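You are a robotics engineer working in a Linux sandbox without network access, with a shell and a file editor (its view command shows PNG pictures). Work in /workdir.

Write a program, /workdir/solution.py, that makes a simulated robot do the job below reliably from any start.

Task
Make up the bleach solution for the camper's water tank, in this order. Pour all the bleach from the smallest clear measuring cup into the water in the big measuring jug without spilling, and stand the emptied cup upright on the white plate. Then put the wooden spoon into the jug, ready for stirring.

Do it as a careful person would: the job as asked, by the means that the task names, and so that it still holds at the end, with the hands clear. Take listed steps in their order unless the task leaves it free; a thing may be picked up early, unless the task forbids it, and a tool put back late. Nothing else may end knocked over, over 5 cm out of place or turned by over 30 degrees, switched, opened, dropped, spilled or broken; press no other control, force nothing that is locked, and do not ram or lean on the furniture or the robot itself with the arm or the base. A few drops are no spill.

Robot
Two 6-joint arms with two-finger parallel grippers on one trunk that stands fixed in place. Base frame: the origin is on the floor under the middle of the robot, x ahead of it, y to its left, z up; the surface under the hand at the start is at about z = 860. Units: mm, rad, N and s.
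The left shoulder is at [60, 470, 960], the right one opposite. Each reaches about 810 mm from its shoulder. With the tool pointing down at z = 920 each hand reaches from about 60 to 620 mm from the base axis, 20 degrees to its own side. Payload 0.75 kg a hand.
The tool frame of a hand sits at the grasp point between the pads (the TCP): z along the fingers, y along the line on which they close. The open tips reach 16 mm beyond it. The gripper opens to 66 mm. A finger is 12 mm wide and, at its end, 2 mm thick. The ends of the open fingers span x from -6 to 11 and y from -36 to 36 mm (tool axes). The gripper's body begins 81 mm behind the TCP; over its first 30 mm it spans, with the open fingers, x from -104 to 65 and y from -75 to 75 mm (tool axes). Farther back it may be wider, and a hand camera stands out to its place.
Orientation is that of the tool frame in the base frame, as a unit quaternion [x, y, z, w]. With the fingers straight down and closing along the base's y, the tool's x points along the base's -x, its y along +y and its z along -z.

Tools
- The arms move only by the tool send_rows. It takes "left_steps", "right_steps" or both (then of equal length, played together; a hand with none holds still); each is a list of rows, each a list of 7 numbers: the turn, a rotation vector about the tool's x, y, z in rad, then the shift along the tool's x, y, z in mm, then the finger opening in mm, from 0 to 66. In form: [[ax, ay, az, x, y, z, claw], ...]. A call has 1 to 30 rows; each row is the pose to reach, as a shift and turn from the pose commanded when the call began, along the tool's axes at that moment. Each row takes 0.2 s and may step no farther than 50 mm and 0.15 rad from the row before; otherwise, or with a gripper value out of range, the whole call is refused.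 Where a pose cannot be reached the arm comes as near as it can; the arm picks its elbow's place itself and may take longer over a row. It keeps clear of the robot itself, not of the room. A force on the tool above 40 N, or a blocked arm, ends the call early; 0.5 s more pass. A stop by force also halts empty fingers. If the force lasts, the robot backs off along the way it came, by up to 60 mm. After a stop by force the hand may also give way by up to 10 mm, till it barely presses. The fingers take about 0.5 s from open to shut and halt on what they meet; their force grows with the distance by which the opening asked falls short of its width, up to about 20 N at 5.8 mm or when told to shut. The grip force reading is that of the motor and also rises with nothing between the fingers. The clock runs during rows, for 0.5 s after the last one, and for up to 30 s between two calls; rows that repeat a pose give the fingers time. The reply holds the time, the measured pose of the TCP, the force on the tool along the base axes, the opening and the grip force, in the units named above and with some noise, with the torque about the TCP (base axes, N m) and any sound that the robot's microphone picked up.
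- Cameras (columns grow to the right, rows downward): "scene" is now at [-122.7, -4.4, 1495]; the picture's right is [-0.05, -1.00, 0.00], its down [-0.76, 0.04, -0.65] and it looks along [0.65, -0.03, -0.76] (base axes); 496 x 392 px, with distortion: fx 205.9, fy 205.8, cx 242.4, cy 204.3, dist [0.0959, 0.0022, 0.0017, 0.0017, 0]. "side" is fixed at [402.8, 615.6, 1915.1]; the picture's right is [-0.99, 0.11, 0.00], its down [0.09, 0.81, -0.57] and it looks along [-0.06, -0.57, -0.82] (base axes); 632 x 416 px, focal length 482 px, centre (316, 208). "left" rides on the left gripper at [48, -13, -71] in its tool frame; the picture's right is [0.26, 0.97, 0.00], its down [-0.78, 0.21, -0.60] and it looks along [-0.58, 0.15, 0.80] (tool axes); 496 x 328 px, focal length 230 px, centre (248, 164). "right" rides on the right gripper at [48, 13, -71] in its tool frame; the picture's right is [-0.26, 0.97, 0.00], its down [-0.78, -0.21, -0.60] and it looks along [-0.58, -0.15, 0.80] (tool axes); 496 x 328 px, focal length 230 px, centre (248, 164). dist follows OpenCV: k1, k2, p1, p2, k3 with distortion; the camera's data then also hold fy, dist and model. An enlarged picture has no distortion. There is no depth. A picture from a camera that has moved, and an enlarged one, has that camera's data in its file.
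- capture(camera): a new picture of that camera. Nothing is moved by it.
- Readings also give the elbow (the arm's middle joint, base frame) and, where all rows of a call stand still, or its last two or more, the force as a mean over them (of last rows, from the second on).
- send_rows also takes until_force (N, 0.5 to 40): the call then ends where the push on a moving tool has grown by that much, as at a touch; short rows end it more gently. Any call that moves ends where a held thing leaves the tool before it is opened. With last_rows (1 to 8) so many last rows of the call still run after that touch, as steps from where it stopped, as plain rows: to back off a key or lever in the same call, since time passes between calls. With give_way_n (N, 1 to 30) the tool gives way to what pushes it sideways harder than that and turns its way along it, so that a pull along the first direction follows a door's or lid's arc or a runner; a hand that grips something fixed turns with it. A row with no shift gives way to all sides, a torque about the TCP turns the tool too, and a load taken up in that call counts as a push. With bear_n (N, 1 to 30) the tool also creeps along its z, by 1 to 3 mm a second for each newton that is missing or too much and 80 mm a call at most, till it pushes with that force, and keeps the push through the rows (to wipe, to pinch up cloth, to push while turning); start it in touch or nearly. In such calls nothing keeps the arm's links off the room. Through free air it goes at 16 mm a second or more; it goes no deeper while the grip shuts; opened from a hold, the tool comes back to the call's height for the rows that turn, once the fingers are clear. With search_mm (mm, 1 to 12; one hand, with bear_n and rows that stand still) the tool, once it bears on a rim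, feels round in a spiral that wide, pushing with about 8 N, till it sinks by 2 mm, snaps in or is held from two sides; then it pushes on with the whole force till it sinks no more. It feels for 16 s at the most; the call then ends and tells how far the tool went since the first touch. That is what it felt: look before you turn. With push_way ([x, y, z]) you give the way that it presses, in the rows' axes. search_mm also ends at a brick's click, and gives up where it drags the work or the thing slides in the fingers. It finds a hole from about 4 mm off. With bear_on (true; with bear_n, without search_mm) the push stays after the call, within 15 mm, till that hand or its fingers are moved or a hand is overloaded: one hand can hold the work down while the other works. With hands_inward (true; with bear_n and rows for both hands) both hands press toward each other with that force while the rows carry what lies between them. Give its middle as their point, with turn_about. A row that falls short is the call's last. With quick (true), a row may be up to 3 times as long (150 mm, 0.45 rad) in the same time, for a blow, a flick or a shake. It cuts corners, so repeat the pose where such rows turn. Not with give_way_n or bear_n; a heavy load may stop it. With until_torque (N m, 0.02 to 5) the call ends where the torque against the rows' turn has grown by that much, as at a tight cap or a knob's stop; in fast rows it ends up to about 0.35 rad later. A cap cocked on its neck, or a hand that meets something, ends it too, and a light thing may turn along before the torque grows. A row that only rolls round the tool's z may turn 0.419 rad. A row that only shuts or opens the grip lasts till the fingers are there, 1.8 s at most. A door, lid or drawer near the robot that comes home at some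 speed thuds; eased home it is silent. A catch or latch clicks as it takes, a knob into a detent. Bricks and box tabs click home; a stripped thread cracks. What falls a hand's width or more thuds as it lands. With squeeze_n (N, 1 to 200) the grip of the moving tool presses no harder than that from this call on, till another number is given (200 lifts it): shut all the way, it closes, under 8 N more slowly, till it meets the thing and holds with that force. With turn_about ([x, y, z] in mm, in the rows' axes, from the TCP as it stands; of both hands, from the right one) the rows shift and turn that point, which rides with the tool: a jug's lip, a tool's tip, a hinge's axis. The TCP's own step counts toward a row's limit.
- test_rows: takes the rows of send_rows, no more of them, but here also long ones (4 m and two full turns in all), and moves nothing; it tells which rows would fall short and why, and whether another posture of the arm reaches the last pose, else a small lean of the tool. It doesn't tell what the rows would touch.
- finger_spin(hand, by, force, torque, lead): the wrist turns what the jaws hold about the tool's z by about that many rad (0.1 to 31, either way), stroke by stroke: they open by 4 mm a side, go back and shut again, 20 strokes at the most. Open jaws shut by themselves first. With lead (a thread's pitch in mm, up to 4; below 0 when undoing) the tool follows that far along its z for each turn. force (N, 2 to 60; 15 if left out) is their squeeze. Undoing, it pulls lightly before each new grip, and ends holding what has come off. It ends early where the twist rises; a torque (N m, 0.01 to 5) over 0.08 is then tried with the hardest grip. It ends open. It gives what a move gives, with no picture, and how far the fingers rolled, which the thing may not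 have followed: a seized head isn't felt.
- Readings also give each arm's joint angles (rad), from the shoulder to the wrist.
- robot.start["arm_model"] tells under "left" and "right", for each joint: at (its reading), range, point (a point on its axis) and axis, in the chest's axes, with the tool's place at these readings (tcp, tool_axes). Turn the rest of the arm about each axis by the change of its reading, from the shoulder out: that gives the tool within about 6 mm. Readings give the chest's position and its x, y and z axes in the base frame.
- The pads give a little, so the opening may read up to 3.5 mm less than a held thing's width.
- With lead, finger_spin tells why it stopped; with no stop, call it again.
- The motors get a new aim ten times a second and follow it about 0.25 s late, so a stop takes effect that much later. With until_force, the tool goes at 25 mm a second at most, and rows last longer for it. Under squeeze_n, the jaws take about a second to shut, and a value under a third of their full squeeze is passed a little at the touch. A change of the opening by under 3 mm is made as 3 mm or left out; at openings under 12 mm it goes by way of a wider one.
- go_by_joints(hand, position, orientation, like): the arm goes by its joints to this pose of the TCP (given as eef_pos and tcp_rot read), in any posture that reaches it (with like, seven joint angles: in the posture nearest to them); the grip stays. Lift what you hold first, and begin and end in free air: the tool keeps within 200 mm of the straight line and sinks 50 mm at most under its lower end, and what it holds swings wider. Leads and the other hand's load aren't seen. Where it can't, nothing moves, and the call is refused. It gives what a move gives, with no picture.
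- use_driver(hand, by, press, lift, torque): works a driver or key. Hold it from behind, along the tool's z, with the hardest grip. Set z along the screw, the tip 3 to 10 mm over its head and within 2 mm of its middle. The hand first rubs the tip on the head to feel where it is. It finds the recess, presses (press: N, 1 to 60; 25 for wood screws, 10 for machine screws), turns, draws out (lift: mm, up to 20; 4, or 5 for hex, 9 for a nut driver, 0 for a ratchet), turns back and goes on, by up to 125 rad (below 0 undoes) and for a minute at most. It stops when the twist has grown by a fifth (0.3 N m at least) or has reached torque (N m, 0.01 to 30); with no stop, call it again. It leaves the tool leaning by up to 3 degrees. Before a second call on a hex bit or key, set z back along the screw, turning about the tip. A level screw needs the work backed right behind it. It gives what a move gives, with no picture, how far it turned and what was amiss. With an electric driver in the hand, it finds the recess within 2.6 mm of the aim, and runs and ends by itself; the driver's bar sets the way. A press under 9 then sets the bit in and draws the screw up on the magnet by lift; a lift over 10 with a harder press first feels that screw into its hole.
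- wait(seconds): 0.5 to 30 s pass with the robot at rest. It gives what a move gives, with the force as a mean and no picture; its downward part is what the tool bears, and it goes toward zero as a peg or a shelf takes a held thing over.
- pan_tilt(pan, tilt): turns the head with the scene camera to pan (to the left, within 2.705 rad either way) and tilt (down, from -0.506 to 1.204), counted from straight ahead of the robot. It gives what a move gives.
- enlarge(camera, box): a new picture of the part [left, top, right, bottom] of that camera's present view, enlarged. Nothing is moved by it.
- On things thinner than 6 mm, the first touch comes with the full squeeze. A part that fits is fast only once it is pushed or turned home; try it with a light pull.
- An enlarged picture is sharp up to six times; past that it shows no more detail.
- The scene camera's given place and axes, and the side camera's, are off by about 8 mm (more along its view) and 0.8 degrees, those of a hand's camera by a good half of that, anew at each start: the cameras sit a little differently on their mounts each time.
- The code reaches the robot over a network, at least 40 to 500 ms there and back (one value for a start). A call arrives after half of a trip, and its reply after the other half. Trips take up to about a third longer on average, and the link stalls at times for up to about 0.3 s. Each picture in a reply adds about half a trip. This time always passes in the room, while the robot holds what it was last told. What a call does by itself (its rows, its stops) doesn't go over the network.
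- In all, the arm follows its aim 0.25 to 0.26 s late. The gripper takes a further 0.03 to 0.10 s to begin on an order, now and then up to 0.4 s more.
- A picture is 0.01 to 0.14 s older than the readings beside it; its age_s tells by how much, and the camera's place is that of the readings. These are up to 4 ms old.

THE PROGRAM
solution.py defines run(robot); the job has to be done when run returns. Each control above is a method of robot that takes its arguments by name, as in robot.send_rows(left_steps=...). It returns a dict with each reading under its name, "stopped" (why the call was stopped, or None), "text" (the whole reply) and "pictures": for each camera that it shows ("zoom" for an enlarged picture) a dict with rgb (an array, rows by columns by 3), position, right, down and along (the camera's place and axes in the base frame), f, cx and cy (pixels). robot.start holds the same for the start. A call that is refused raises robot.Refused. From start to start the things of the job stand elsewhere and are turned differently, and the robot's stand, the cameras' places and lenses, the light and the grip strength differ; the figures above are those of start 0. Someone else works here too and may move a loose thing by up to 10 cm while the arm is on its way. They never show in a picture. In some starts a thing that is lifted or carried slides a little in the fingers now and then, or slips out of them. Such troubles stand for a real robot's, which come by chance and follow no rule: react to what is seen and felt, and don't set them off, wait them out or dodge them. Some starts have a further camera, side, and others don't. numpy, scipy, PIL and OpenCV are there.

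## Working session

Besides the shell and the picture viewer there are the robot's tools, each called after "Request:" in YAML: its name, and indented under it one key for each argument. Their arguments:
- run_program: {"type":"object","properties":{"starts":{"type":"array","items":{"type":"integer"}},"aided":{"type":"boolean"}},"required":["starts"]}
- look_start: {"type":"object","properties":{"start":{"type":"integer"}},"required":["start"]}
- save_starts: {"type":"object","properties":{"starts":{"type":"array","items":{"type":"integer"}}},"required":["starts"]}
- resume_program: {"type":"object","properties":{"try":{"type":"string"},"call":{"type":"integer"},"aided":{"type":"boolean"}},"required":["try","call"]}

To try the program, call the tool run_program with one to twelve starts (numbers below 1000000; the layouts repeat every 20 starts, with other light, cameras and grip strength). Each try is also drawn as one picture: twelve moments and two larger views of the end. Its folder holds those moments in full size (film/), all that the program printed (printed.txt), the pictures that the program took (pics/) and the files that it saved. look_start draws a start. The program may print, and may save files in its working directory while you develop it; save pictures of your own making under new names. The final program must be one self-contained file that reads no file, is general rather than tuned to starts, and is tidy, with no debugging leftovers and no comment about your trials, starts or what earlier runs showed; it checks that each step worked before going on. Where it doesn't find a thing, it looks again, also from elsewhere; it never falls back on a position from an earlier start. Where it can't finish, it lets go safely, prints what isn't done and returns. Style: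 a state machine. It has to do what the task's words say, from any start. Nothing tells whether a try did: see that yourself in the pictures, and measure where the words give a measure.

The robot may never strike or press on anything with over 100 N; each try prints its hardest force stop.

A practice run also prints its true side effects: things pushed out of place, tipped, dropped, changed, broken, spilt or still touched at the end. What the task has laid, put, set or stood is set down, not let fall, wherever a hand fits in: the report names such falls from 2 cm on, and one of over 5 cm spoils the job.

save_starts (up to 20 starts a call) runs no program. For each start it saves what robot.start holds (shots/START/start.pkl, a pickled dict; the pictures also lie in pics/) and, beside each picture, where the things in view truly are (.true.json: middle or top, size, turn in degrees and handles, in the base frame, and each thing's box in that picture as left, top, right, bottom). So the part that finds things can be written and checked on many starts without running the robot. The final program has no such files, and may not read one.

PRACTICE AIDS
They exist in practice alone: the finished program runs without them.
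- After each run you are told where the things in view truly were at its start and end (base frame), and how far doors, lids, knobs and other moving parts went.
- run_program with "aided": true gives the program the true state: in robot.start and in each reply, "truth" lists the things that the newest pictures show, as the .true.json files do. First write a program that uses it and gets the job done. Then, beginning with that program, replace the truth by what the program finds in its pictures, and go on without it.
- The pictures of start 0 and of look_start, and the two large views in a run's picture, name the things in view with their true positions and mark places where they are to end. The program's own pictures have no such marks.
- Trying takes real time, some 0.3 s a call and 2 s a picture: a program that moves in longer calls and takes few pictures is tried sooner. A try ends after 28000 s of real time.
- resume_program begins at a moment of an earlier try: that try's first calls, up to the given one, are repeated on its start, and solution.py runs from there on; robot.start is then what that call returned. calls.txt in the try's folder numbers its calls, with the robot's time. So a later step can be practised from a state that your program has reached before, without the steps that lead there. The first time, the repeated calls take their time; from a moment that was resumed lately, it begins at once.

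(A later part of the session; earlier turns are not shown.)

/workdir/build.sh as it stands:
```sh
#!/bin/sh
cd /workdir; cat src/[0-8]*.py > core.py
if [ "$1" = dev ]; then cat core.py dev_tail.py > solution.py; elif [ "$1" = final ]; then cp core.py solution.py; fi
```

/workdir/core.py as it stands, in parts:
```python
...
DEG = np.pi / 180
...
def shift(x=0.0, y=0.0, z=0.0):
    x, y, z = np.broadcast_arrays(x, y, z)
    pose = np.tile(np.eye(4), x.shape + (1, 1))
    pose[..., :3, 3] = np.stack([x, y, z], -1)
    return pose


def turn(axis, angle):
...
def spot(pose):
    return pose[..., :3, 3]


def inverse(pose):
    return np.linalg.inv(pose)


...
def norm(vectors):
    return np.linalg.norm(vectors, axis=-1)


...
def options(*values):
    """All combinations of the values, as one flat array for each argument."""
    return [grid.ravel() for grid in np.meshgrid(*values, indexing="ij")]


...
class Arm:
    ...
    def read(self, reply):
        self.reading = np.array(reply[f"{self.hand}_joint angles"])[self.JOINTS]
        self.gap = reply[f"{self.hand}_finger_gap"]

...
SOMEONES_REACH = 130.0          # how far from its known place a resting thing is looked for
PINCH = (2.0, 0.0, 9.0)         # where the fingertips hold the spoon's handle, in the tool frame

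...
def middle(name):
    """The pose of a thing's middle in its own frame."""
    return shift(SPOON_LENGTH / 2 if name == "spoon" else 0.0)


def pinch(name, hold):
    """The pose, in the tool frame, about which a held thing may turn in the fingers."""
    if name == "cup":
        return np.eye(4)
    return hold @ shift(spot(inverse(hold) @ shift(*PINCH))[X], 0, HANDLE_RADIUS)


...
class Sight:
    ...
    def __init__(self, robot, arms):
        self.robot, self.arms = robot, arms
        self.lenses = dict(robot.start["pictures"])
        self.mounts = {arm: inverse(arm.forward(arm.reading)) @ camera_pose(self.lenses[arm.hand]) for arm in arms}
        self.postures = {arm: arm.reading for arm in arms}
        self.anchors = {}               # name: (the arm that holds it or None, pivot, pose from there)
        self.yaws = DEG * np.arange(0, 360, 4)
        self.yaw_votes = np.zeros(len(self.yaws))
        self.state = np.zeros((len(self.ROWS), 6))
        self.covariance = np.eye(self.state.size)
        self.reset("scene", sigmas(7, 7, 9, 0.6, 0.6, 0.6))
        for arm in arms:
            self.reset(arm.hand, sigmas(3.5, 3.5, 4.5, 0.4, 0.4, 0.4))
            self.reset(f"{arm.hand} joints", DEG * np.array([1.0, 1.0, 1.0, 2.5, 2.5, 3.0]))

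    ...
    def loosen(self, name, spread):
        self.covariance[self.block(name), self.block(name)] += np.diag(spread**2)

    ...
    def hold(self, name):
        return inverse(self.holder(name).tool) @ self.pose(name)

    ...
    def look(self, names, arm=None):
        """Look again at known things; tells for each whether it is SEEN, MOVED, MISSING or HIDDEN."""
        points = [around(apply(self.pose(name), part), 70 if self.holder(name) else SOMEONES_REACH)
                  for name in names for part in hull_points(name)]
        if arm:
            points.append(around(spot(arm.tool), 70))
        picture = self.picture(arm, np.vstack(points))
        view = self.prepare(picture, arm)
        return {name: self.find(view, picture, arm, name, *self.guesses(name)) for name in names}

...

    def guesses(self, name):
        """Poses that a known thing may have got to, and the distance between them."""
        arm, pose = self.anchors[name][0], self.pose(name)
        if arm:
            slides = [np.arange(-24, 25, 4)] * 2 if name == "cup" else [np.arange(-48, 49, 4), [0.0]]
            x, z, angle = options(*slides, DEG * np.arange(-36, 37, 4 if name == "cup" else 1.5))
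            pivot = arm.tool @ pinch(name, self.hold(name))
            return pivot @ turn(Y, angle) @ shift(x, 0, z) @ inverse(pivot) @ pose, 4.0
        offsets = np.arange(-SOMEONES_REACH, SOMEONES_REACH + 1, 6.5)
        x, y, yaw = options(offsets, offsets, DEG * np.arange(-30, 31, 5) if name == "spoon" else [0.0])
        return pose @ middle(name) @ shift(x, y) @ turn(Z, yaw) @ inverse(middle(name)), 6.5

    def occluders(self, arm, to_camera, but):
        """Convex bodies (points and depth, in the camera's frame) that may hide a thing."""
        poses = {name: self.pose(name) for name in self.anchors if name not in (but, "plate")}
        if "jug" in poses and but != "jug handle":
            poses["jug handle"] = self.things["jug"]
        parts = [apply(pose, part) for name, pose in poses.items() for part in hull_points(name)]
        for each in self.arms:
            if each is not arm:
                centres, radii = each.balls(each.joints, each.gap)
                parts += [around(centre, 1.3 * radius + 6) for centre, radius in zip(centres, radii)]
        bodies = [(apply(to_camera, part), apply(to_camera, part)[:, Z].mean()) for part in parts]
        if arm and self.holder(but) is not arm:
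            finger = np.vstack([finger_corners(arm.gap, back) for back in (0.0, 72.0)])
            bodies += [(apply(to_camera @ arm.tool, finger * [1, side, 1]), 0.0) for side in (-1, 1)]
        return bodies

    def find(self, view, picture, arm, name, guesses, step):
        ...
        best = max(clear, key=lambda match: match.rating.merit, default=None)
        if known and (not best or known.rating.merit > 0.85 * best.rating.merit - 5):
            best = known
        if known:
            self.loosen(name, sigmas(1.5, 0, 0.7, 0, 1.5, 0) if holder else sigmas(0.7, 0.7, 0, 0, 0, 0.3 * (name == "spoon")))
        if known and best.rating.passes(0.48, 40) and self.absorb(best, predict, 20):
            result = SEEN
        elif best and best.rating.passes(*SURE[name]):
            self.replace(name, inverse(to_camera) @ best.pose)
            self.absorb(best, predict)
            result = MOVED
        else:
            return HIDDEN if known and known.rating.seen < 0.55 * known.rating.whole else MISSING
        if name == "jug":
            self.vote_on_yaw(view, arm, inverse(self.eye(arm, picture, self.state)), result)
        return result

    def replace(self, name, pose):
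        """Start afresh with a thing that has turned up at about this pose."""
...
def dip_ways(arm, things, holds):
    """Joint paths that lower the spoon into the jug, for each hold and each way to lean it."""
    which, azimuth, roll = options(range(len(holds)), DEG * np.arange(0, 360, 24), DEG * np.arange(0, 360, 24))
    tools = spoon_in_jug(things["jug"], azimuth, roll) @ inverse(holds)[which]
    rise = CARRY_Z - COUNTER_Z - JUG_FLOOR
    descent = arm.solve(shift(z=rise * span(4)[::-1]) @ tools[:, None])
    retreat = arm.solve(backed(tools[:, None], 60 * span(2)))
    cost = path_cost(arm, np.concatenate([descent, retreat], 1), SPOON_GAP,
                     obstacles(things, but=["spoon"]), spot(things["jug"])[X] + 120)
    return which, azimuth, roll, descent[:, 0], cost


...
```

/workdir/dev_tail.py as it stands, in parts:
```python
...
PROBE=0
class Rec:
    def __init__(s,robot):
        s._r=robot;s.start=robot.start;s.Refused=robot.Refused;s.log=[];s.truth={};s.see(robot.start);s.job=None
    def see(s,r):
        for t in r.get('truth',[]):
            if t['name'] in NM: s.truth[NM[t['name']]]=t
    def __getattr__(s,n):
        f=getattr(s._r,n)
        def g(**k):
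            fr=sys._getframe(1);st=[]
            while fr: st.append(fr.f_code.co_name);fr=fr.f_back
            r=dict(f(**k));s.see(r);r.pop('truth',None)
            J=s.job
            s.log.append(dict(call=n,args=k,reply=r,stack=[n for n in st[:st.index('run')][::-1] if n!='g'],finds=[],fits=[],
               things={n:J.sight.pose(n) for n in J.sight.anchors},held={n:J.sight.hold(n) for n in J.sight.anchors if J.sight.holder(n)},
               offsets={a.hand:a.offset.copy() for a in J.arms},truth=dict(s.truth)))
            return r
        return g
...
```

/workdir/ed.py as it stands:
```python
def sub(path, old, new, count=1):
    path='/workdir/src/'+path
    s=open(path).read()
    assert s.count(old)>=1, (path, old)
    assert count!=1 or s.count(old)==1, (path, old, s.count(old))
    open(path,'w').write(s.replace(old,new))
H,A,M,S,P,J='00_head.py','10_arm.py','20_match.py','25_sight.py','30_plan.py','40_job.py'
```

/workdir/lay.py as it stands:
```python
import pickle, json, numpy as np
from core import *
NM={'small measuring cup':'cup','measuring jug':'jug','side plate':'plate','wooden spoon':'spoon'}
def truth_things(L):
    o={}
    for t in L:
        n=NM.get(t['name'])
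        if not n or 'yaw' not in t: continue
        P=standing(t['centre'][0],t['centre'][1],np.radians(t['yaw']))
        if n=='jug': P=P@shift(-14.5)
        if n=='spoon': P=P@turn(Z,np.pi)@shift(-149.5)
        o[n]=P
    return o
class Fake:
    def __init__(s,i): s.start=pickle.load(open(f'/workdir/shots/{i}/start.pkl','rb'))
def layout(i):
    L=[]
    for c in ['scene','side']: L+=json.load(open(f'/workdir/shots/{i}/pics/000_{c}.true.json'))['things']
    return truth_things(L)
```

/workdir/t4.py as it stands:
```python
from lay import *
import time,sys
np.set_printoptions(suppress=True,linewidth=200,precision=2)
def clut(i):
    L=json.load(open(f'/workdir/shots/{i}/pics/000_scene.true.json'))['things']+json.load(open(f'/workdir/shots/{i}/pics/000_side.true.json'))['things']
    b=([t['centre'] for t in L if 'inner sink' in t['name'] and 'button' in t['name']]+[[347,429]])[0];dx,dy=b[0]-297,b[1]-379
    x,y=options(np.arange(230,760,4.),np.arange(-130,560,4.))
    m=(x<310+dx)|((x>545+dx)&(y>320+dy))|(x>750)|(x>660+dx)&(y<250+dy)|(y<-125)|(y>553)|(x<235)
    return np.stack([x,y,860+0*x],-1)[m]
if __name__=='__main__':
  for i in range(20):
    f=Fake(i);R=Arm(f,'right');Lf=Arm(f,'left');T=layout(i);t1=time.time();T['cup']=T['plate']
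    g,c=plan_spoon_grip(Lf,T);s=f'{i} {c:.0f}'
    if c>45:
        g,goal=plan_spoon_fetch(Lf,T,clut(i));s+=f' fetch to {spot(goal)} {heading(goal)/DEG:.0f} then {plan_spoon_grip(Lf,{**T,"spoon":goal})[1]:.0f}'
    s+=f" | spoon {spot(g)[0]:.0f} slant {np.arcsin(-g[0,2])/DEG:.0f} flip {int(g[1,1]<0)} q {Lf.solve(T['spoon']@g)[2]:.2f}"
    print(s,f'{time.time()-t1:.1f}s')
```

View /workdir/pics/b.png

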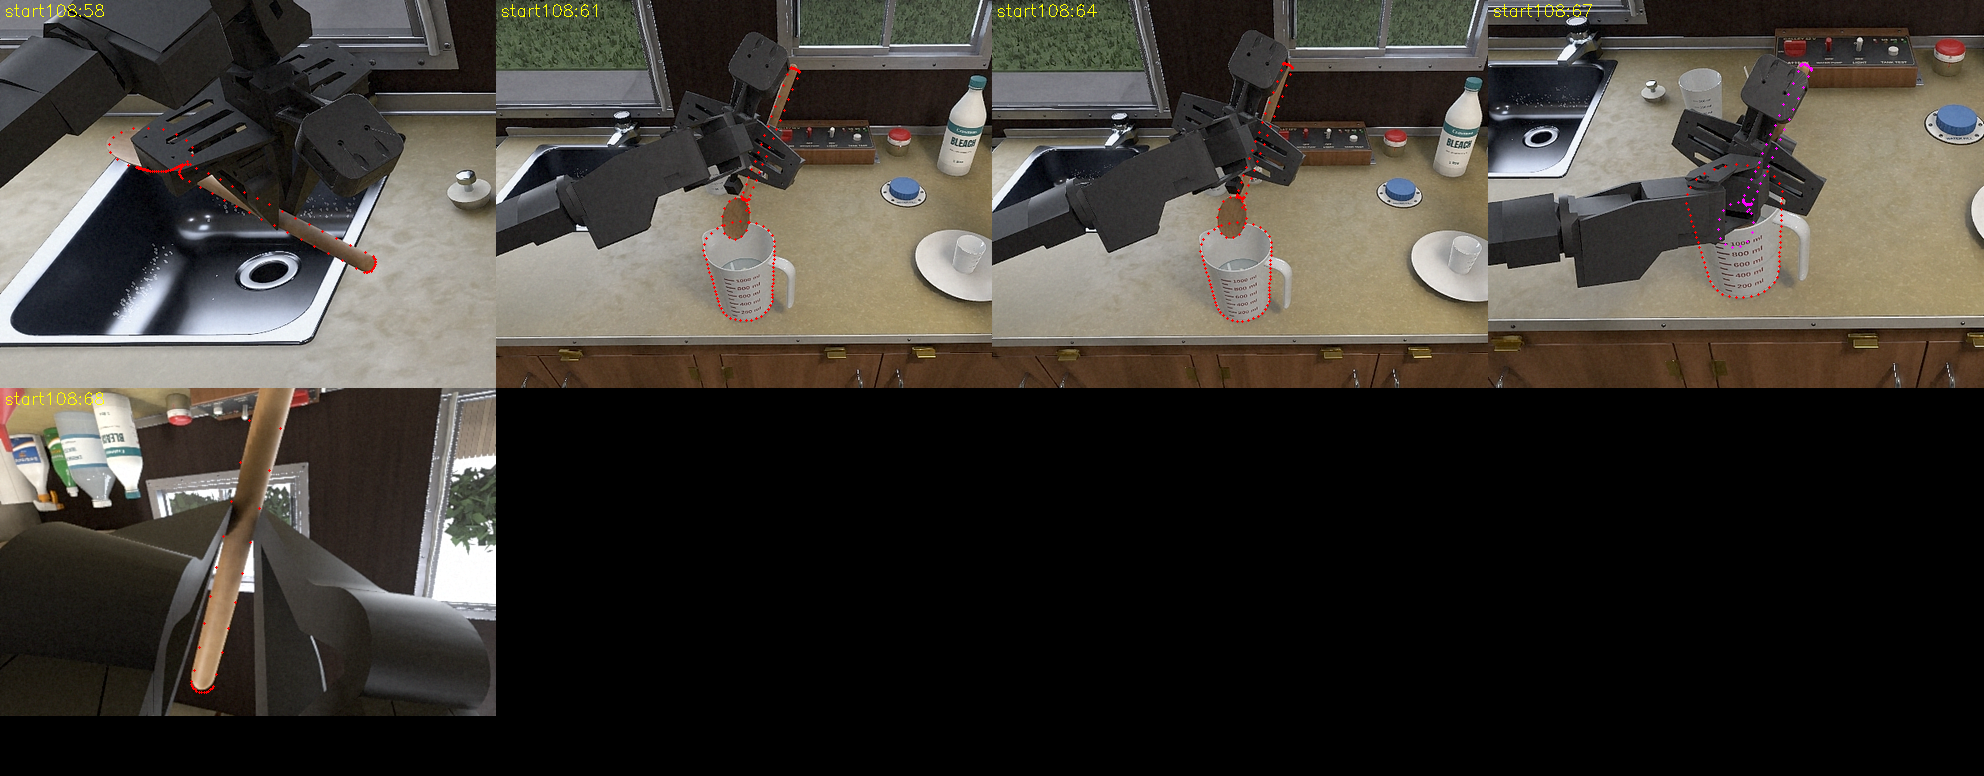

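```bash
cd /workdir && cat > e3.py <<'EOF'
from ed import *
import re
s=open('src/'+S).read()
a=s.index('    def guesses(self, name):');b=s.index('    def occluders(')
s=s[:a]+'''    def guesses(self, name, arm):
        """Poses in which an arm's camera, or else the head's, may see a known thing, and their spacing."""
        holder, pose = self.holder(name), self.pose(name)
        if not holder:
            offsets = np.arange(-SOMEONES_REACH, SOMEONES_REACH + 1, 6.5)
            x, y, yaw = options(offsets, offsets, DEG * np.arange(-30, 31, 5) if name == "spoon" else [0.0])
            return pose @ middle(name) @ shift(x, y) @ turn(Z, yaw) @ inverse(middle(name)), 6.5
        if name == "cup":
            x, z, angle = options(np.arange(-24, 25, 4), np.arange(-24, 25, 4), DEG * np.arange(-32, 33, 4))
            return holder.tool @ shift(x, 0, z) @ turn(Y, angle) @ self.hold(name), 4.0
        # The spoon slides and tips in the fingers; seen from afar, the hand itself may be off as well.
        slid, angle, off = options(np.arange(-48, 49, 6), DEG * np.arange(-36, 37, 2), [0] if arm else np.arange(-30, 31, 6))
        pivot = holder.tool @ pinch(name, self.hold(name))
        across = np.cross(pose[:3, X], spot(pivot) - self.lenses["scene"]["position"])
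        return shift(*np.outer(across / norm(across), off)) @ pivot @ turn(Y, angle) @ shift(slid) @ inverse(pivot) @ pose, 5.0

'''+s[b:]
open('src/'+S,'w').write(s)
sub(S,'*self.guesses(name))','*self.guesses(name, arm))')
sub(S,'''            self.replace(name, inverse(to_camera) @ best.pose)
''','''            if holder and not arm:
                self.loosen(f"{holder.hand} joints", JOINT_DOUBT / 2)
            self.replace(name, inverse(to_camera) @ best.pose)
''')
sub(S,'''DEG * np.array([1.0, 1.0, 1.0, 2.5, 2.5, 3.0]))''','''JOINT_DOUBT)''')
sub(S,'''PINCH = (2.0''','''JOINT_DOUBT = DEG * np.array([1.0, 1.0, 1.0, 2.5, 2.5, 3.0])       # of the readings, uncalibrated
PINCH = (2.0''')
sub(P,'''    return which, azimuth, roll, descent[:, 0], cost
''','''    hiding = np.maximum(tools[:, X, Z] - 0.5, 0)        # the hand is between the head and the spoon
    return which, azimuth, roll, descent[:, 0], cost + 12 * hiding
''')
EOF
python e3.py && python - <<'EOF'
s=open('/workdir/dev_tail.py').read()
s=s.replace('''            r=dict(f(**k));''','''            if INJECT and n=='send_rows': inject(s,st,k)
            r=dict(f(**k));''')
s=s.replace('class Rec:','''INJECT=1
def inject(s,st,k):
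    J=s.job
    if not hasattr(s,'mode'):
        import os
        n=int(open('/tmp/inj_n').read()) if os.path.exists('/tmp/inj_n') else int(abs(s.start['right_eef_pos'][2])*10+abs(s.start['left_eef_pos'][0])*10)
        s.mode=MODES[n%len(MODES)];s.count=0
    if s.mode is None: return
    state,fn,nth,part=s.mode
    if state in st and st[st.index(state)-1]==fn:
        s.count+=1
        if s.count==nth:
            rows=[v for v in k.values()][0];i=min(int(part*len(rows)),len(rows)-1)
            w=(30 if 'spoon' in state else 66)
            for r in rows[i:i+3]: r[6]=w
            if i+3>=len(rows): rows+= [list(rows[-1][:6])+[w]]*2+[list(rows[-1][:6])+[0]]*3
            print('INJECT',s.mode);s.mode=None
MODES=[('dip_spoon','lift',1,.3),('dip_spoon','move',1,.5),('dip_spoon','slide',2,.3),('dip_spoon','lift',1,.8),('pour','lift',1,.0)]
class Rec:''')
open('/workdir/dev_tail.py','w').write(s)
EOF
./build.sh dev; python t4.py | cut -c1-100 | head -20
```

```text
0 6 | spoon 205 slant -0 flip 1 q 1.74 0.1s
1 6 | spoon 207 slant 15 flip 1 q 1.94 0.1s
2 8 | spoon 235 slant -0 flip 0 q 1.75 0.1s
3 13 | spoon 205 slant -0 flip 0 q 1.79 0.1s
4 8 | spoon 237 slant 15 flip 1 q 1.81 0.1s
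5 inf fetch to [492.45 456.57 860.  ] -90 then 18 | spoon 103 slant -15 flip 0 q 1.20 2.3s
6 10 | spoon 205 slant -0 flip 0 q 1.70 0.1s
7 10 | spoon 205 slant -0 flip 0 q 1.78 0.1s
8 8 | spoon 207 slant 15 flip 1 q 1.60 0.1s
9 inf fetch to [397.09 193.61 860.  ] 60 then 6 | spoon 101 slant -30 flip 1 q 1.82 0.7s
10 11 | spoon 205 slant -0 flip 1 q 1.68 0.1s
11 7 | spoon 207 slant 15 flip 0 q 1.94 0.1s
12 6 | spoon 235 slant -0 flip 0 q 1.84 0.1s
13 22 | spoon 205 slant -0 flip 1 q 1.51 0.1s
14 6 | spoon 205 slant -0 flip 1 q 1.99 0.1s
15 inf fetch to [453.13  39.49 860.  ] 90 then 7 | spoon 105 slant -0 flip 0 q 1.41 0.5s
16 6 | spoon 205 slant -0 flip 1 q 1.83 0.1s
17 inf fetch to [440.5  432.63 860.  ] -90 then 12 | spoon 103 slant -15 flip 0 q 1.54 1.3s
18 8 | spoon 237 slant 15 flip 1 q 1.99 0.1s
19 32 | spoon 203 slant -15 flip 0 q 1.49 0.1s
```

Request:
run_program:
  starts: [116,100,108,121,122,123,126]
  aided: true

```text
start 116: the program ran to its end; ended at 24 s after 29 calls; force stops 0; side effects: none; picture: runs/013_start116/film.png
truly, at the start (base frame, mm): small measuring cup middle [484.0, -94.0, 891.0], turned 59.0 degrees; measuring jug middle [536.0, 53.0, 932.0], turned -160.0 degrees; side plate middle [462.0, -374.0, 870.0], turned 150.0 degrees; wooden spoon middle [453.0, 307.0, 868.0], turned -81.0 degrees; outer sink cupboard door turn button middle [347.0, 501.0, 777.0], turned to 0.0 degrees (shut 0.0, open 90.0); sponge middle [430.0, -700.0, 876.0]; tank cupboard door turn button middle [347.0, -356.0, 777.0], turned to 0.0 degrees (shut 0.0, open 90.0); inner sink cupboard door turn button middle [347.0, 329.0, 777.0], turned to 0.0 degrees (shut 0.0, open 90.0)
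truly, at the end (base frame, mm): small measuring cup middle [484.0, -94.0, 891.0], turned 59.0 degrees; measuring jug middle [536.0, 53.0, 932.0], turned -160.0 degrees; side plate middle [462.0, -374.0, 870.0], turned 150.0 degrees; wooden spoon middle [453.0, 307.0, 868.0], turned -81.0 degrees; sponge middle [430.0, -700.0, 876.0]; outer sink cupboard door turn button middle [347.0, 501.0, 777.0], turned to 0.0 degrees (shut 0.0, open 90.0); tank cupboard door turn button middle [347.0, -356.0, 777.0], turned to 0.0 degrees (shut 0.0, open 90.0); inner sink cupboard door turn button middle [347.0, 329.0, 777.0], turned to 0.0 degrees (shut 0.0, open 90.0)
truly, parts that move: outer sink cupboard door turn button turns from 0 (shut) to 90 (open) degrees: 0 at the start, 0 to 0 on the way, 0 at the end; tank cupboard door turn button turns from 0 (shut) to 90 (open) degrees: 0 at the start, 0 to 0 on the way, 0 at the end; inner sink cupboard door turn button turns from 0 (shut) to 90 (open) degrees: 0 at the start, 0 to 0 on the way, 0 at the end
annot unpack non-iterable function object.
^^^^^^^^^^^
  File "solution.py", line 253, in move
    self.send(self.forward(np.array(aims)))
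    ~~~~~~~~~^^^^^^^^^^^^^^^^^^^^^^^^^^^^^^
  File "solution.py", line 283, in send
    self.order(self.robot.send_rows, batch[-1], **{f"{self.hand}_steps": steps})
    ~~~~~~~~~~^^^^^^^^^^^^^^^^^^^^^^^^^^^^^^^^^^^^^^^^^^^^^^^^^^^^^^^^^^^^^^^^^^
  File "solution.py", line 288, in order
    reply = control(**arguments)
  File "solution.py", line 1579, in g
    if INJECT and n=='send_rows': inject(s,st,k)
                                  ~~~~~~^^^^^^^^
  File "solution.py", line 1558, in inject
    state,fn,nth,part=s.mode
    ^^^^^^^^^^^^^^^^^
TypeError: cannot unpack non-iterable function object

Setback in take_cup: cannot unpack non-iterable function object.
^^^^^^^^^^^
  File "solution.py", line 253, in move
    self.send(self.forward(np.array(aims)))
    ~~~~~~~~~^^^^^^^^^^^^^^^^^^^^^^^^^^^^^^
  File "solution.py", line 283, in send
    self.order(self.robot.send_rows, batch[-1], **{f"{self.hand}_steps": steps})
    ~~~~~~~~~~^^^^^^^^^^^^^^^^^^^^^^^^^^^^^^^^^^^^^^^^^^^^^^^^^^^^^^^^^^^^^^^^^^
  File "solution.py", line 288, in order
    reply = control(**arguments)
  File "solution.py", line 1579, in g
    if INJECT and n=='send_rows': inject(s,st,k)
                                  ~~~~~~^^^^^^^^
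  File "solution.py", line 1558, in inject
    state,fn,nth,part=s.mode
    ^^^^^^^^^^^^^^^^^
TypeError: cannot unpack non-iterable function object

Setback in take_cup: cannot unpack non-iterable function object.
^^^^^^^^^^^
  File "solution.py", line 253, in move
    self.send(self.forward(np.array(aims)))
    ~~~~~~~~~^^^^^^^^^^^^^^^^^^^^^^^^^^^^^^
  File "solution.py", line 283, in send
    self.order(self.robot.send_rows, batch[-1], **{f"{self.hand}_steps": steps})
    ~~~~~~~~~~^^^^^^^^^^^^^^^^^^^^^^^^^^^^^^^^^^^^^^^^^^^^^^^^^^^^^^^^^^^^^^^^^^
  File "solution.py", line 288, in order
    reply = control(**arguments)
  File "solution.py", line 1579, in g
    if INJECT and n=='send_rows': inject(s,st,k)
                                  ~~~~~~^^^^^^^^
  File "solution.py", line 1558, in inject
    state,fn,nth,part=s.mode
    ^^^^^^^^^^^^^^^^^
TypeError: cannot unpack non-iterable function object

Setback in take_cup: cannot unpack non-iterable function object.
Not done: pour the bleach into the jug; stand the emptied cup on the plate; put the spoon into the jug; make sure that the cup still stands on the plate
cpu 3

start 100: the program ran to its end; ended at 31 s after 29 calls; force stops 0; side effects: none; picture: runs/013_start100/film.png
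truly, at the start (base frame, mm): small measuring cup middle [387.0, -285.0, 891.0], turned -151.0 degrees; measuring jug middle [438.0, -99.0, 932.0], turned 75.0 degrees; side plate middle [480.0, -435.0, 870.0], turned -90.0 degrees; wooden spoon middle [415.0, 174.0, 868.0], turned -76.0 degrees; outer sink cupboard door turn button middle [297.0, 551.0, 777.0], turned to 0.0 degrees (shut 0.0, open 90.0); inner sink cupboard door turn button middle [297.0, 379.0, 777.0], turned to 0.0 degrees (shut 0.0, open 90.0); tank cupboard door turn button middle [297.0, -306.0, 777.0], turned to 0.0 degrees (shut 0.0, open 90.0); pump cupboard door turn button middle [297.0, -134.0, 777.0], turned to 0.0 degrees (shut 0.0, open 90.0)
truly, at the end (base frame, mm): small measuring cup middle [387.0, -285.0, 891.0], turned -151.0 degrees; measuring jug middle [438.0, -99.0, 932.0], turned 75.0 degrees; side plate middle [480.0, -435.0, 870.0], turned -90.0 degrees; wooden spoon middle [415.0, 174.0, 868.0], turned -76.0 degrees; sponge middle [380.0, -650.0, 876.0]; outer sink cupboard door turn button middle [297.0, 551.0, 777.0], turned to 0.0 degrees (shut 0.0, open 90.0); inner sink cupboard door turn button middle [297.0, 379.0, 777.0], turned to 0.0 degrees (shut 0.0, open 90.0); tank cupboard door turn button middle [297.0, -306.0, 777.0], turned to 0.0 degrees (shut 0.0, open 90.0)
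truly, parts that move: outer sink cupboard door turn button turns from 0 (shut) to 90 (open) degrees: 0 at the start, 0 to 0 on the way, 0 at the end; inner sink cupboard door turn button turns from 0 (shut) to 90 (open) degrees: 0 at the start, 0 to 0 on the way, 0 at the end; tank cupboard door turn button turns from 0 (shut) to 90 (open) degrees: 0 at the start, 0 to 0 on the way, 0 at the end; pump cupboard door turn button turns from 0 (shut) to 90 (open) degrees: 0 at the start, 0 to 0 on the way, 0 at the end
annot unpack non-iterable function object.
^^^^^^^^^^^
  File "solution.py", line 253, in move
    self.send(self.forward(np.array(aims)))
    ~~~~~~~~~^^^^^^^^^^^^^^^^^^^^^^^^^^^^^^
  File "solution.py", line 283, in send
    self.order(self.robot.send_rows, batch[-1], **{f"{self.hand}_steps": steps})
    ~~~~~~~~~~^^^^^^^^^^^^^^^^^^^^^^^^^^^^^^^^^^^^^^^^^^^^^^^^^^^^^^^^^^^^^^^^^^
  File "solution.py", line 288, in order
    reply = control(**arguments)
  File "solution.py", line 1579, in g
    if INJECT and n=='send_rows': inject(s,st,k)
                                  ~~~~~~^^^^^^^^
  File "solution.py", line 1558, in inject
    state,fn,nth,part=s.mode
    ^^^^^^^^^^^^^^^^^
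TypeError: cannot unpack non-iterable function object

Setback in take_cup: cannot unpack non-iterable function object.
^^^^^^^^^^^
  File "solution.py", line 253, in move
    self.send(self.forward(np.array(aims)))
    ~~~~~~~~~^^^^^^^^^^^^^^^^^^^^^^^^^^^^^^
  File "solution.py", line 283, in send
    self.order(self.robot.send_rows, batch[-1], **{f"{self.hand}_steps": steps})
    ~~~~~~~~~~^^^^^^^^^^^^^^^^^^^^^^^^^^^^^^^^^^^^^^^^^^^^^^^^^^^^^^^^^^^^^^^^^^
  File "solution.py", line 288, in order
    reply = control(**arguments)
  File "solution.py", line 1579, in g
    if INJECT and n=='send_rows': inject(s,st,k)
                                  ~~~~~~^^^^^^^^
  File "solution.py", line 1558, in inject
    state,fn,nth,part=s.mode
    ^^^^^^^^^^^^^^^^^
TypeError: cannot unpack non-iterable function object

Setback in take_cup: cannot unpack non-iterable function object.
^^^^^^^^^^^
  File "solution.py", line 253, in move
    self.send(self.forward(np.array(aims)))
    ~~~~~~~~~^^^^^^^^^^^^^^^^^^^^^^^^^^^^^^
  File "solution.py", line 283, in send
    self.order(self.robot.send_rows, batch[-1], **{f"{self.hand}_steps": steps})
    ~~~~~~~~~~^^^^^^^^^^^^^^^^^^^^^^^^^^^^^^^^^^^^^^^^^^^^^^^^^^^^^^^^^^^^^^^^^^
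  File "solution.py", line 288, in order
    reply = control(**arguments)
  File "solution.py", line 1579, in g
    if INJECT and n=='send_rows': inject(s,st,k)
                                  ~~~~~~^^^^^^^^
  File "solution.py", line 1558, in inject
    state,fn,nth,part=s.mode
    ^^^^^^^^^^^^^^^^^
TypeError: cannot unpack non-iterable function object

Setback in take_cup: cannot unpack non-iterable function object.
Not done: pour the bleach into the jug; stand the emptied cup on the plate; put the spoon into the jug; make sure that the cup still stands on the plate
cpu 3

start 108: the program ran to its end; ended at 35 s after 29 calls; force stops 0; side effects: none; picture: runs/013_start108/film.png
truly, at the start (base frame, mm): small measuring cup middle [552.0, -15.0, 891.0], turned 2.0 degrees; measuring jug middle [405.0, 75.0, 932.0], turned -115.0 degrees; side plate middle [488.0, -352.0, 870.0], turned -164.0 degrees; wooden spoon middle [530.0, 373.0, 868.0], turned 56.0 degrees; sponge middle [430.0, -600.0, 876.0]; inner sink cupboard door turn button middle [347.0, 429.0, 777.0], turned to 0.0 degrees (shut 0.0, open 90.0); outer sink cupboard door turn button middle [347.0, 601.0, 777.0], turned to 0.0 degrees (shut 0.0, open 90.0); tank cupboard door turn button middle [347.0, -256.0, 777.0], turned to 0.0 degrees (shut 0.0, open 90.0)
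truly, at the end (base frame, mm): small measuring cup middle [552.0, -15.0, 891.0], turned 2.0 degrees; measuring jug middle [405.0, 75.0, 932.0], turned -115.0 degrees; side plate middle [488.0, -352.0, 870.0], turned -164.0 degrees; wooden spoon middle [530.0, 373.0, 868.0], turned 56.0 degrees; sponge middle [430.0, -600.0, 876.0]; inner sink cupboard door turn button middle [347.0, 429.0, 777.0], turned to 0.0 degrees (shut 0.0, open 90.0); outer sink cupboard door turn button middle [347.0, 601.0, 777.0], turned to 0.0 degrees (shut 0.0, open 90.0)
truly, parts that move: inner sink cupboard door turn button turns from 0 (shut) to 90 (open) degrees: 0 at the start, 0 to 0 on the way, 0 at the end; outer sink cupboard door turn button turns from 0 (shut) to 90 (open) degrees: 0 at the start, 0 to 0 on the way, 0 at the end; tank cupboard door turn button turns from 0 (shut) to 90 (open) degrees: 0 at the start, 0 to 0 on the way, 0 at the end
annot unpack non-iterable function object.
^^^^^^^^^^^
  File "solution.py", line 253, in move
    self.send(self.forward(np.array(aims)))
    ~~~~~~~~~^^^^^^^^^^^^^^^^^^^^^^^^^^^^^^
  File "solution.py", line 283, in send
    self.order(self.robot.send_rows, batch[-1], **{f"{self.hand}_steps": steps})
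    ~~~~~~~~~~^^^^^^^^^^^^^^^^^^^^^^^^^^^^^^^^^^^^^^^^^^^^^^^^^^^^^^^^^^^^^^^^^^
  File "solution.py", line 288, in order
    reply = control(**arguments)
  File "solution.py", line 1579, in g
    if INJECT and n=='send_rows': inject(s,st,k)
                                  ~~~~~~^^^^^^^^
  File "solution.py", line 1558, in inject
    state,fn,nth,part=s.mode
    ^^^^^^^^^^^^^^^^^
TypeError: cannot unpack non-iterable function object

Setback in take_cup: cannot unpack non-iterable function object.
^^^^^^^^^^^
  File "solution.py", line 253, in move
    self.send(self.forward(np.array(aims)))
    ~~~~~~~~~^^^^^^^^^^^^^^^^^^^^^^^^^^^^^^
  File "solution.py", line 283, in send
    self.order(self.robot.send_rows, batch[-1], **{f"{self.hand}_steps": steps})
    ~~~~~~~~~~^^^^^^^^^^^^^^^^^^^^^^^^^^^^^^^^^^^^^^^^^^^^^^^^^^^^^^^^^^^^^^^^^^
  File "solution.py", line 288, in order
    reply = control(**arguments)
  File "solution.py", line 1579, in g
    if INJECT and n=='send_rows': inject(s,st,k)
                                  ~~~~~~^^^^^^^^
  File "solution.py", line 1558, in inject
    state,fn,nth,part=s.mode
    ^^^^^^^^^^^^^^^^^
TypeError: cannot unpack non-iterable function object

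Setback in take_cup: cannot unpack non-iterable function object.
^^^^^^^^^^^
  File "solution.py", line 253, in move
    self.send(self.forward(np.array(aims)))
    ~~~~~~~~~^^^^^^^^^^^^^^^^^^^^^^^^^^^^^^
  File "solution.py", line 283, in send
    self.order(self.robot.send_rows, batch[-1], **{f"{self.hand}_steps": steps})
    ~~~~~~~~~~^^^^^^^^^^^^^^^^^^^^^^^^^^^^^^^^^^^^^^^^^^^^^^^^^^^^^^^^^^^^^^^^^^
  File "solution.py", line 288, in order
    reply = control(**arguments)
  File "solution.py", line 1579, in g
    if INJECT and n=='send_rows': inject(s,st,k)
                                  ~~~~~~^^^^^^^^
  File "solution.py", line 1558, in inject
    state,fn,nth,part=s.mode
    ^^^^^^^^^^^^^^^^^
TypeError: cannot unpack non-iterable function object

Setback in take_cup: cannot unpack non-iterable function object.
Not done: pour the bleach into the jug; stand the emptied cup on the plate; put the spoon into the jug; make sure that the cup still stands on the plate
cpu 3

start 121: the program ran to its end; ended at 34 s after 29 calls; force stops 0; side effects: none; picture: runs/013_start121/film.png
truly, at the start (base frame, mm): small measuring cup middle [506.0, -199.0, 891.0], turned 95.0 degrees; measuring jug middle [576.0, 34.0, 932.0], turned 173.0 degrees; side plate middle [579.0, -362.0, 870.0], turned 165.0 degrees; wooden spoon middle [500.0, 317.0, 868.0], turned -49.0 degrees; sponge middle [430.0, -600.0, 876.0]; inner sink cupboard door turn button middle [347.0, 429.0, 777.0], turned to 0.0 degrees (shut 0.0, open 90.0); outer sink cupboard door turn button middle [347.0, 601.0, 777.0], turned to 0.0 degrees (shut 0.0, open 90.0); tank cupboard door turn button middle [347.0, -256.0, 777.0], turned to 0.0 degrees (shut 0.0, open 90.0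)
truly, at the end (base frame, mm): small measuring cup middle [506.0, -199.0, 891.0], turned 95.0 degrees; measuring jug middle [576.0, 34.0, 932.0], turned 173.0 degrees; side plate middle [579.0, -362.0, 870.0], turned 165.0 degrees; wooden spoon middle [500.0, 317.0, 868.0], turned -49.0 degrees; sponge middle [430.0, -600.0, 876.0]; inner sink cupboard door turn button middle [347.0, 429.0, 777.0], turned to 0.0 degrees (shut 0.0, open 90.0); outer sink cupboard door turn button middle [347.0, 601.0, 777.0], turned to 0.0 degrees (shut 0.0, open 90.0)
truly, parts that move: inner sink cupboard door turn button turns from 0 (shut) to 90 (open) degrees: 0 at the start, 0 to 0 on the way, 0 at the end; outer sink cupboard door turn button turns from 0 (shut) to 90 (open) degrees: 0 at the start, 0 to 0 on the way, 0 at the end; tank cupboard door turn button turns from 0 (shut) to 90 (open) degrees: 0 at the start, 0 to 0 on the way, 0 at the end
annot unpack non-iterable function object.
^^^^^^^^^^^
  File "solution.py", line 253, in move
    self.send(self.forward(np.array(aims)))
    ~~~~~~~~~^^^^^^^^^^^^^^^^^^^^^^^^^^^^^^
  File "solution.py", line 283, in send
    self.order(self.robot.send_rows, batch[-1], **{f"{self.hand}_steps": steps})
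    ~~~~~~~~~~^^^^^^^^^^^^^^^^^^^^^^^^^^^^^^^^^^^^^^^^^^^^^^^^^^^^^^^^^^^^^^^^^^
  File "solution.py", line 288, in order
    reply = control(**arguments)
  File "solution.py", line 1579, in g
    if INJECT and n=='send_rows': inject(s,st,k)
                                  ~~~~~~^^^^^^^^
  File "solution.py", line 1558, in inject
    state,fn,nth,part=s.mode
    ^^^^^^^^^^^^^^^^^
TypeError: cannot unpack non-iterable function object

Setback in take_cup: cannot unpack non-iterable function object.
^^^^^^^^^^^
  File "solution.py", line 253, in move
    self.send(self.forward(np.array(aims)))
    ~~~~~~~~~^^^^^^^^^^^^^^^^^^^^^^^^^^^^^^
  File "solution.py", line 283, in send
    self.order(self.robot.send_rows, batch[-1], **{f"{self.hand}_steps": steps})
    ~~~~~~~~~~^^^^^^^^^^^^^^^^^^^^^^^^^^^^^^^^^^^^^^^^^^^^^^^^^^^^^^^^^^^^^^^^^^
  File "solution.py", line 288, in order
    reply = control(**arguments)
  File "solution.py", line 1579, in g
    if INJECT and n=='send_rows': inject(s,st,k)
                                  ~~~~~~^^^^^^^^
  File "solution.py", line 1558, in inject
    state,fn,nth,part=s.mode
    ^^^^^^^^^^^^^^^^^
TypeError: cannot unpack non-iterable function object

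Setback in take_cup: cannot unpack non-iterable function object.
^^^^^^^^^^^
  File "solution.py", line 253, in move
    self.send(self.forward(np.array(aims)))
    ~~~~~~~~~^^^^^^^^^^^^^^^^^^^^^^^^^^^^^^
  File "solution.py", line 283, in send
    self.order(self.robot.send_rows, batch[-1], **{f"{self.hand}_steps": steps})
    ~~~~~~~~~~^^^^^^^^^^^^^^^^^^^^^^^^^^^^^^^^^^^^^^^^^^^^^^^^^^^^^^^^^^^^^^^^^^
  File "solution.py", line 288, in order
    reply = control(**arguments)
  File "solution.py", line 1579, in g
    if INJECT and n=='send_rows': inject(s,st,k)
                                  ~~~~~~^^^^^^^^
  File "solution.py", line 1558, in inject
    state,fn,nth,part=s.mode
    ^^^^^^^^^^^^^^^^^
TypeError: cannot unpack non-iterable function object

Setback in take_cup: cannot unpack non-iterable function object.
Not done: pour the bleach into the jug; stand the emptied cup on the plate; put the spoon into the jug; make sure that the cup still stands on the plate
cpu 3

start 122: the program ran to its end; ended at 28 s after 29 calls; force stops 0; side effects: none; picture: runs/013_start122/film.png
truly, at the start (base frame, mm): small measuring cup middle [543.0, -135.0, 891.0], turned -172.0 degrees; measuring jug middle [572.0, 10.0, 932.0], turned 108.0 degrees; side plate middle [416.0, -290.0, 870.0], turned -98.0 degrees; wooden spoon middle [500.0, 244.0, 868.0], turned -5.0 degrees; sponge middle [430.0, -600.0, 876.0]; inner sink cupboard door turn button middle [347.0, 429.0, 777.0], turned to 0.0 degrees (shut 0.0, open 90.0); outer sink cupboard door turn button middle [347.0, 601.0, 777.0], turned to 0.0 degrees (shut 0.0, open 90.0); tank cupboard door turn button middle [347.0, -256.0, 777.0], turned to 0.0 degrees (shut 0.0, open 90.0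)
truly, at the end (base frame, mm): small measuring cup middle [543.0, -135.0, 891.0], turned -172.0 degrees; measuring jug middle [572.0, 10.0, 932.0], turned 108.0 degrees; side plate middle [416.0, -290.0, 870.0], turned -98.0 degrees; wooden spoon middle [500.0, 244.0, 868.0], turned -5.0 degrees; sponge middle [430.0, -600.0, 876.0]; inner sink cupboard door turn button middle [347.0, 429.0, 777.0], turned to 0.0 degrees (shut 0.0, open 90.0); outer sink cupboard door turn button middle [347.0, 601.0, 777.0], turned to 0.0 degrees (shut 0.0, open 90.0)
truly, parts that move: inner sink cupboard door turn button turns from 0 (shut) to 90 (open) degrees: 0 at the start, 0 to 0 on the way, 0 at the end; outer sink cupboard door turn button turns from 0 (shut) to 90 (open) degrees: 0 at the start, 0 to 0 on the way, 0 at the end; tank cupboard door turn button turns from 0 (shut) to 90 (open) degrees: 0 at the start, 0 to 0 on the way, 0 at the end
annot unpack non-iterable function object.
^^^^^^^^^^^
  File "solution.py", line 253, in move
    self.send(self.forward(np.array(aims)))
    ~~~~~~~~~^^^^^^^^^^^^^^^^^^^^^^^^^^^^^^
  File "solution.py", line 283, in send
    self.order(self.robot.send_rows, batch[-1], **{f"{self.hand}_steps": steps})
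    ~~~~~~~~~~^^^^^^^^^^^^^^^^^^^^^^^^^^^^^^^^^^^^^^^^^^^^^^^^^^^^^^^^^^^^^^^^^^
  File "solution.py", line 288, in order
    reply = control(**arguments)
  File "solution.py", line 1579, in g
    if INJECT and n=='send_rows': inject(s,st,k)
                                  ~~~~~~^^^^^^^^
  File "solution.py", line 1558, in inject
    state,fn,nth,part=s.mode
    ^^^^^^^^^^^^^^^^^
TypeError: cannot unpack non-iterable function object

Setback in take_cup: cannot unpack non-iterable function object.
^^^^^^^^^^^
  File "solution.py", line 253, in move
    self.send(self.forward(np.array(aims)))
    ~~~~~~~~~^^^^^^^^^^^^^^^^^^^^^^^^^^^^^^
  File "solution.py", line 283, in send
    self.order(self.robot.send_rows, batch[-1], **{f"{self.hand}_steps": steps})
    ~~~~~~~~~~^^^^^^^^^^^^^^^^^^^^^^^^^^^^^^^^^^^^^^^^^^^^^^^^^^^^^^^^^^^^^^^^^^
  File "solution.py", line 288, in order
    reply = control(**arguments)
  File "solution.py", line 1579, in g
    if INJECT and n=='send_rows': inject(s,st,k)
                                  ~~~~~~^^^^^^^^
  File "solution.py", line 1558, in inject
    state,fn,nth,part=s.mode
    ^^^^^^^^^^^^^^^^^
TypeError: cannot unpack non-iterable function object

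Setback in take_cup: cannot unpack non-iterable function object.
^^^^^^^^^^^
  File "solution.py", line 253, in move
    self.send(self.forward(np.array(aims)))
    ~~~~~~~~~^^^^^^^^^^^^^^^^^^^^^^^^^^^^^^
  File "solution.py", line 283, in send
    self.order(self.robot.send_rows, batch[-1], **{f"{self.hand}_steps": steps})
    ~~~~~~~~~~^^^^^^^^^^^^^^^^^^^^^^^^^^^^^^^^^^^^^^^^^^^^^^^^^^^^^^^^^^^^^^^^^^
  File "solution.py", line 288, in order
    reply = control(**arguments)
  File "solution.py", line 1579, in g
    if INJECT and n=='send_rows': inject(s,st,k)
                                  ~~~~~~^^^^^^^^
  File "solution.py", line 1558, in inject
    state,fn,nth,part=s.mode
    ^^^^^^^^^^^^^^^^^
TypeError: cannot unpack non-iterable function object

Setback in take_cup: cannot unpack non-iterable function object.
Not done: pour the bleach into the jug; stand the emptied cup on the plate; put the spoon into the jug; make sure that the cup still stands on the plate
cpu 3

start 123: the program ran to its end; ended at 31 s after 29 calls; force stops 0; side effects: none; picture: runs/013_start123/film.png
truly, at the start (base frame, mm): small measuring cup middle [447.0, -65.0, 891.0], turned 60.0 degrees; measuring jug middle [460.0, 93.0, 932.0], turned -70.0 degrees; side plate middle [341.0, -347.0, 870.0], turned 36.0 degrees; wooden spoon middle [370.0, 293.0, 868.0], turned 173.0 degrees; sponge middle [330.0, -600.0, 876.0]; inner sink cupboard door turn button middle [247.0, 429.0, 777.0], turned to 0.0 degrees (shut 0.0, open 90.0); funnel middle [590.0, -580.0, 922.0], turned -70.0 degrees; outer sink cupboard door turn button middle [247.0, 601.0, 777.0], turned to 0.0 degrees (shut 0.0, open 90.0); tank cupboard door turn button middle [247.0,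 -256.0, 777.0], turned to 0.0 degrees (shut 0.0, open 90.0)
truly, at the end (base frame, mm): small measuring cup middle [447.0, -65.0, 891.0], turned 60.0 degrees; measuring jug middle [460.0, 93.0, 932.0], turned -70.0 degrees; side plate middle [341.0, -347.0, 870.0], turned 36.0 degrees; wooden spoon middle [370.0, 293.0, 868.0], turned 173.0 degrees; sponge middle [330.0, -600.0, 876.0]; inner sink cupboard door turn button middle [247.0, 429.0, 777.0], turned to 0.0 degrees (shut 0.0, open 90.0); funnel middle [590.0, -580.0, 922.0], turned -70.0 degrees; outer sink cupboard door turn button middle [247.0, 601.0, 777.0], turned to 0.0 degrees (shut 0.0, open 90.0)
truly, parts that move: inner sink cupboard door turn button turns from 0 (shut) to 90 (open) degrees: 0 at the start, 0 to 0 on the way, 0 at the end; outer sink cupboard door turn button turns from 0 (shut) to 90 (open) degrees: 0 at the start, 0 to 0 on the way, 0 at the end; tank cupboard door turn button turns from 0 (shut) to 90 (open) degrees: 0 at the start, 0 to 0 on the way, 0 at the end
annot unpack non-iterable function object.
^^^^^^^^^^^
  File "solution.py", line 253, in move
    self.send(self.forward(np.array(aims)))
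    ~~~~~~~~~^^^^^^^^^^^^^^^^^^^^^^^^^^^^^^
  File "solution.py", line 283, in send
    self.order(self.robot.send_rows, batch[-1], **{f"{self.hand}_steps": steps})
    ~~~~~~~~~~^^^^^^^^^^^^^^^^^^^^^^^^^^^^^^^^^^^^^^^^^^^^^^^^^^^^^^^^^^^^^^^^^^
  File "solution.py", line 288, in order
    reply = control(**arguments)
  File "solution.py", line 1579, in g
    if INJECT and n=='send_rows': inject(s,st,k)
                                  ~~~~~~^^^^^^^^
  File "solution.py", line 1558, in inject
    state,fn,nth,part=s.mode
    ^^^^^^^^^^^^^^^^^
TypeError: cannot unpack non-iterable function object

Setback in take_cup: cannot unpack non-iterable function object.
^^^^^^^^^^^
  File "solution.py", line 253, in move
    self.send(self.forward(np.array(aims)))
    ~~~~~~~~~^^^^^^^^^^^^^^^^^^^^^^^^^^^^^^
  File "solution.py", line 283, in send
    self.order(self.robot.send_rows, batch[-1], **{f"{self.hand}_steps": steps})
    ~~~~~~~~~~^^^^^^^^^^^^^^^^^^^^^^^^^^^^^^^^^^^^^^^^^^^^^^^^^^^^^^^^^^^^^^^^^^
  File "solution.py", line 288, in order
    reply = control(**arguments)
  File "solution.py", line 1579, in g
    if INJECT and n=='send_rows': inject(s,st,k)
                                  ~~~~~~^^^^^^^^
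  File "solution.py", line 1558, in inject
    state,fn,nth,part=s.mode
    ^^^^^^^^^^^^^^^^^
TypeError: cannot unpack non-iterable function object

Setback in take_cup: cannot unpack non-iterable function object.
^^^^^^^^^^^
  File "solution.py", line 253, in move
    self.send(self.forward(np.array(aims)))
    ~~~~~~~~~^^^^^^^^^^^^^^^^^^^^^^^^^^^^^^
  File "solution.py", line 283, in send
    self.order(self.robot.send_rows, batch[-1], **{f"{self.hand}_steps": steps})
    ~~~~~~~~~~^^^^^^^^^^^^^^^^^^^^^^^^^^^^^^^^^^^^^^^^^^^^^^^^^^^^^^^^^^^^^^^^^^
  File "solution.py", line 288, in order
    reply = control(**arguments)
  File "solution.py", line 1579, in g
    if INJECT and n=='send_rows': inject(s,st,k)
                                  ~~~~~~^^^^^^^^
  File "solution.py", line 1558, in inject
    state,fn,nth,part=s.mode
    ^^^^^^^^^^^^^^^^^
TypeError: cannot unpack non-iterable function object

Setback in take_cup: cannot unpack non-iterable function object.
Not done: pour the bleach into the jug; stand the emptied cup on the plate; put the spoon into the jug; make sure that the cup still stands on the plate
cpu 3

start 126: the program ran to its end; ended at 27 s after 29 calls; force stops 0; side effects: none; picture: runs/013_start126/film.png
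truly, at the start (base frame, mm): small measuring cup middle [380.0, -86.0, 891.0], turned 93.0 degrees; measuring jug middle [434.0, 27.0, 932.0], turned 6.0 degrees; side plate middle [458.0, -368.0, 870.0], turned -116.0 degrees; wooden spoon middle [346.0, 227.0, 868.0], turned 159.0 degrees; sponge middle [330.0, -700.0, 876.0]; outer sink cupboard door turn button middle [247.0, 501.0, 777.0], turned to 0.0 degrees (shut 0.0, open 90.0); tank cupboard door turn button middle [247.0, -356.0, 777.0], turned to 0.0 degrees (shut 0.0, open 90.0); inner sink cupboard door turn button middle [247.0, 329.0, 777.0], turned to 0.0 degrees (shut 0.0, open 90.0); funnel middle [590.0, -680.0, 922.0], turned -70.0 degrees
truly, at the end (base frame, mm): small measuring cup middle [380.0, -86.0, 891.0], turned 93.0 degrees; measuring jug middle [434.0, 27.0, 932.0], turned 6.0 degrees; side plate middle [458.0, -368.0, 870.0], turned -116.0 degrees; wooden spoon middle [346.0, 227.0, 868.0], turned 159.0 degrees; sponge middle [330.0, -700.0, 876.0]; outer sink cupboard door turn button middle [247.0, 501.0, 777.0], turned to 0.0 degrees (shut 0.0, open 90.0); tank cupboard door turn button middle [247.0, -356.0, 777.0], turned to 0.0 degrees (shut 0.0, open 90.0); inner sink cupboard door turn button middle [247.0, 329.0, 777.0], turned to 0.0 degrees (shut 0.0, open 90.0)
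truly, parts that move: outer sink cupboard door turn button turns from 0 (shut) to 90 (open) degrees: 0 at the start, 0 to 0 on the way, 0 at the end; tank cupboard door turn button turns from 0 (shut) to 90 (open) degrees: 0 at the start, 0 to 0 on the way, 0 at the end; inner sink cupboard door turn button turns from 0 (shut) to 90 (open) degrees: 0 at the start, 0 to 0 on the way, 0 at the end
annot unpack non-iterable function object.
^^^^^^^^^^^
  File "solution.py", line 253, in move
    self.send(self.forward(np.array(aims)))
    ~~~~~~~~~^^^^^^^^^^^^^^^^^^^^^^^^^^^^^^
  File "solution.py", line 283, in send
    self.order(self.robot.send_rows, batch[-1], **{f"{self.hand}_steps": steps})
    ~~~~~~~~~~^^^^^^^^^^^^^^^^^^^^^^^^^^^^^^^^^^^^^^^^^^^^^^^^^^^^^^^^^^^^^^^^^^
  File "solution.py", line 288, in order
    reply = control(**arguments)
  File "solution.py", line 1579, in g
    if INJECT and n=='send_rows': inject(s,st,k)
                                  ~~~~~~^^^^^^^^
  File "solution.py", line 1558, in inject
    state,fn,nth,part=s.mode
    ^^^^^^^^^^^^^^^^^
TypeError: cannot unpack non-iterable function object

Setback in take_cup: cannot unpack non-iterable function object.
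^^^^^^^^^^^
  File "solution.py", line 253, in move
    self.send(self.forward(np.array(aims)))
    ~~~~~~~~~^^^^^^^^^^^^^^^^^^^^^^^^^^^^^^
  File "solution.py", line 283, in send
    self.order(self.robot.send_rows, batch[-1], **{f"{self.hand}_steps": steps})
    ~~~~~~~~~~^^^^^^^^^^^^^^^^^^^^^^^^^^^^^^^^^^^^^^^^^^^^^^^^^^^^^^^^^^^^^^^^^^
  File "solution.py", line 288, in order
    reply = control(**arguments)
  File "solution.py", line 1579, in g
    if INJECT and n=='send_rows': inject(s,st,k)
                                  ~~~~~~^^^^^^^^
  File "solution.py", line 1558, in inject
    state,fn,nth,part=s.mode
    ^^^^^^^^^^^^^^^^^
TypeError: cannot unpack non-iterable function object

Setback in take_cup: cannot unpack non-iterable function object.
^^^^^^^^^^^
  File "solution.py", line 253, in move
    self.send(self.forward(np.array(aims)))
    ~~~~~~~~~^^^^^^^^^^^^^^^^^^^^^^^^^^^^^^
  File "solution.py", line 283, in send
    self.order(self.robot.send_rows, batch[-1], **{f"{self.hand}_steps": steps})
    ~~~~~~~~~~^^^^^^^^^^^^^^^^^^^^^^^^^^^^^^^^^^^^^^^^^^^^^^^^^^^^^^^^^^^^^^^^^^
  File "solution.py", line 288, in order
    reply = control(**arguments)
  File "solution.py", line 1579, in g
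    if INJECT and n=='send_rows': inject(s,st,k)
                                  ~~~~~~^^^^^^^^
  File "solution.py", line 1558, in inject
    state,fn,nth,part=s.mode
    ^^^^^^^^^^^^^^^^^
TypeError: cannot unpack non-iterable function object

Setback in take_cup: cannot unpack non-iterable function object.
Not done: pour the bleach into the jug; stand the emptied cup on the plate; put the spoon into the jug; make sure that the cup still stands on the plate
cpu 3
```

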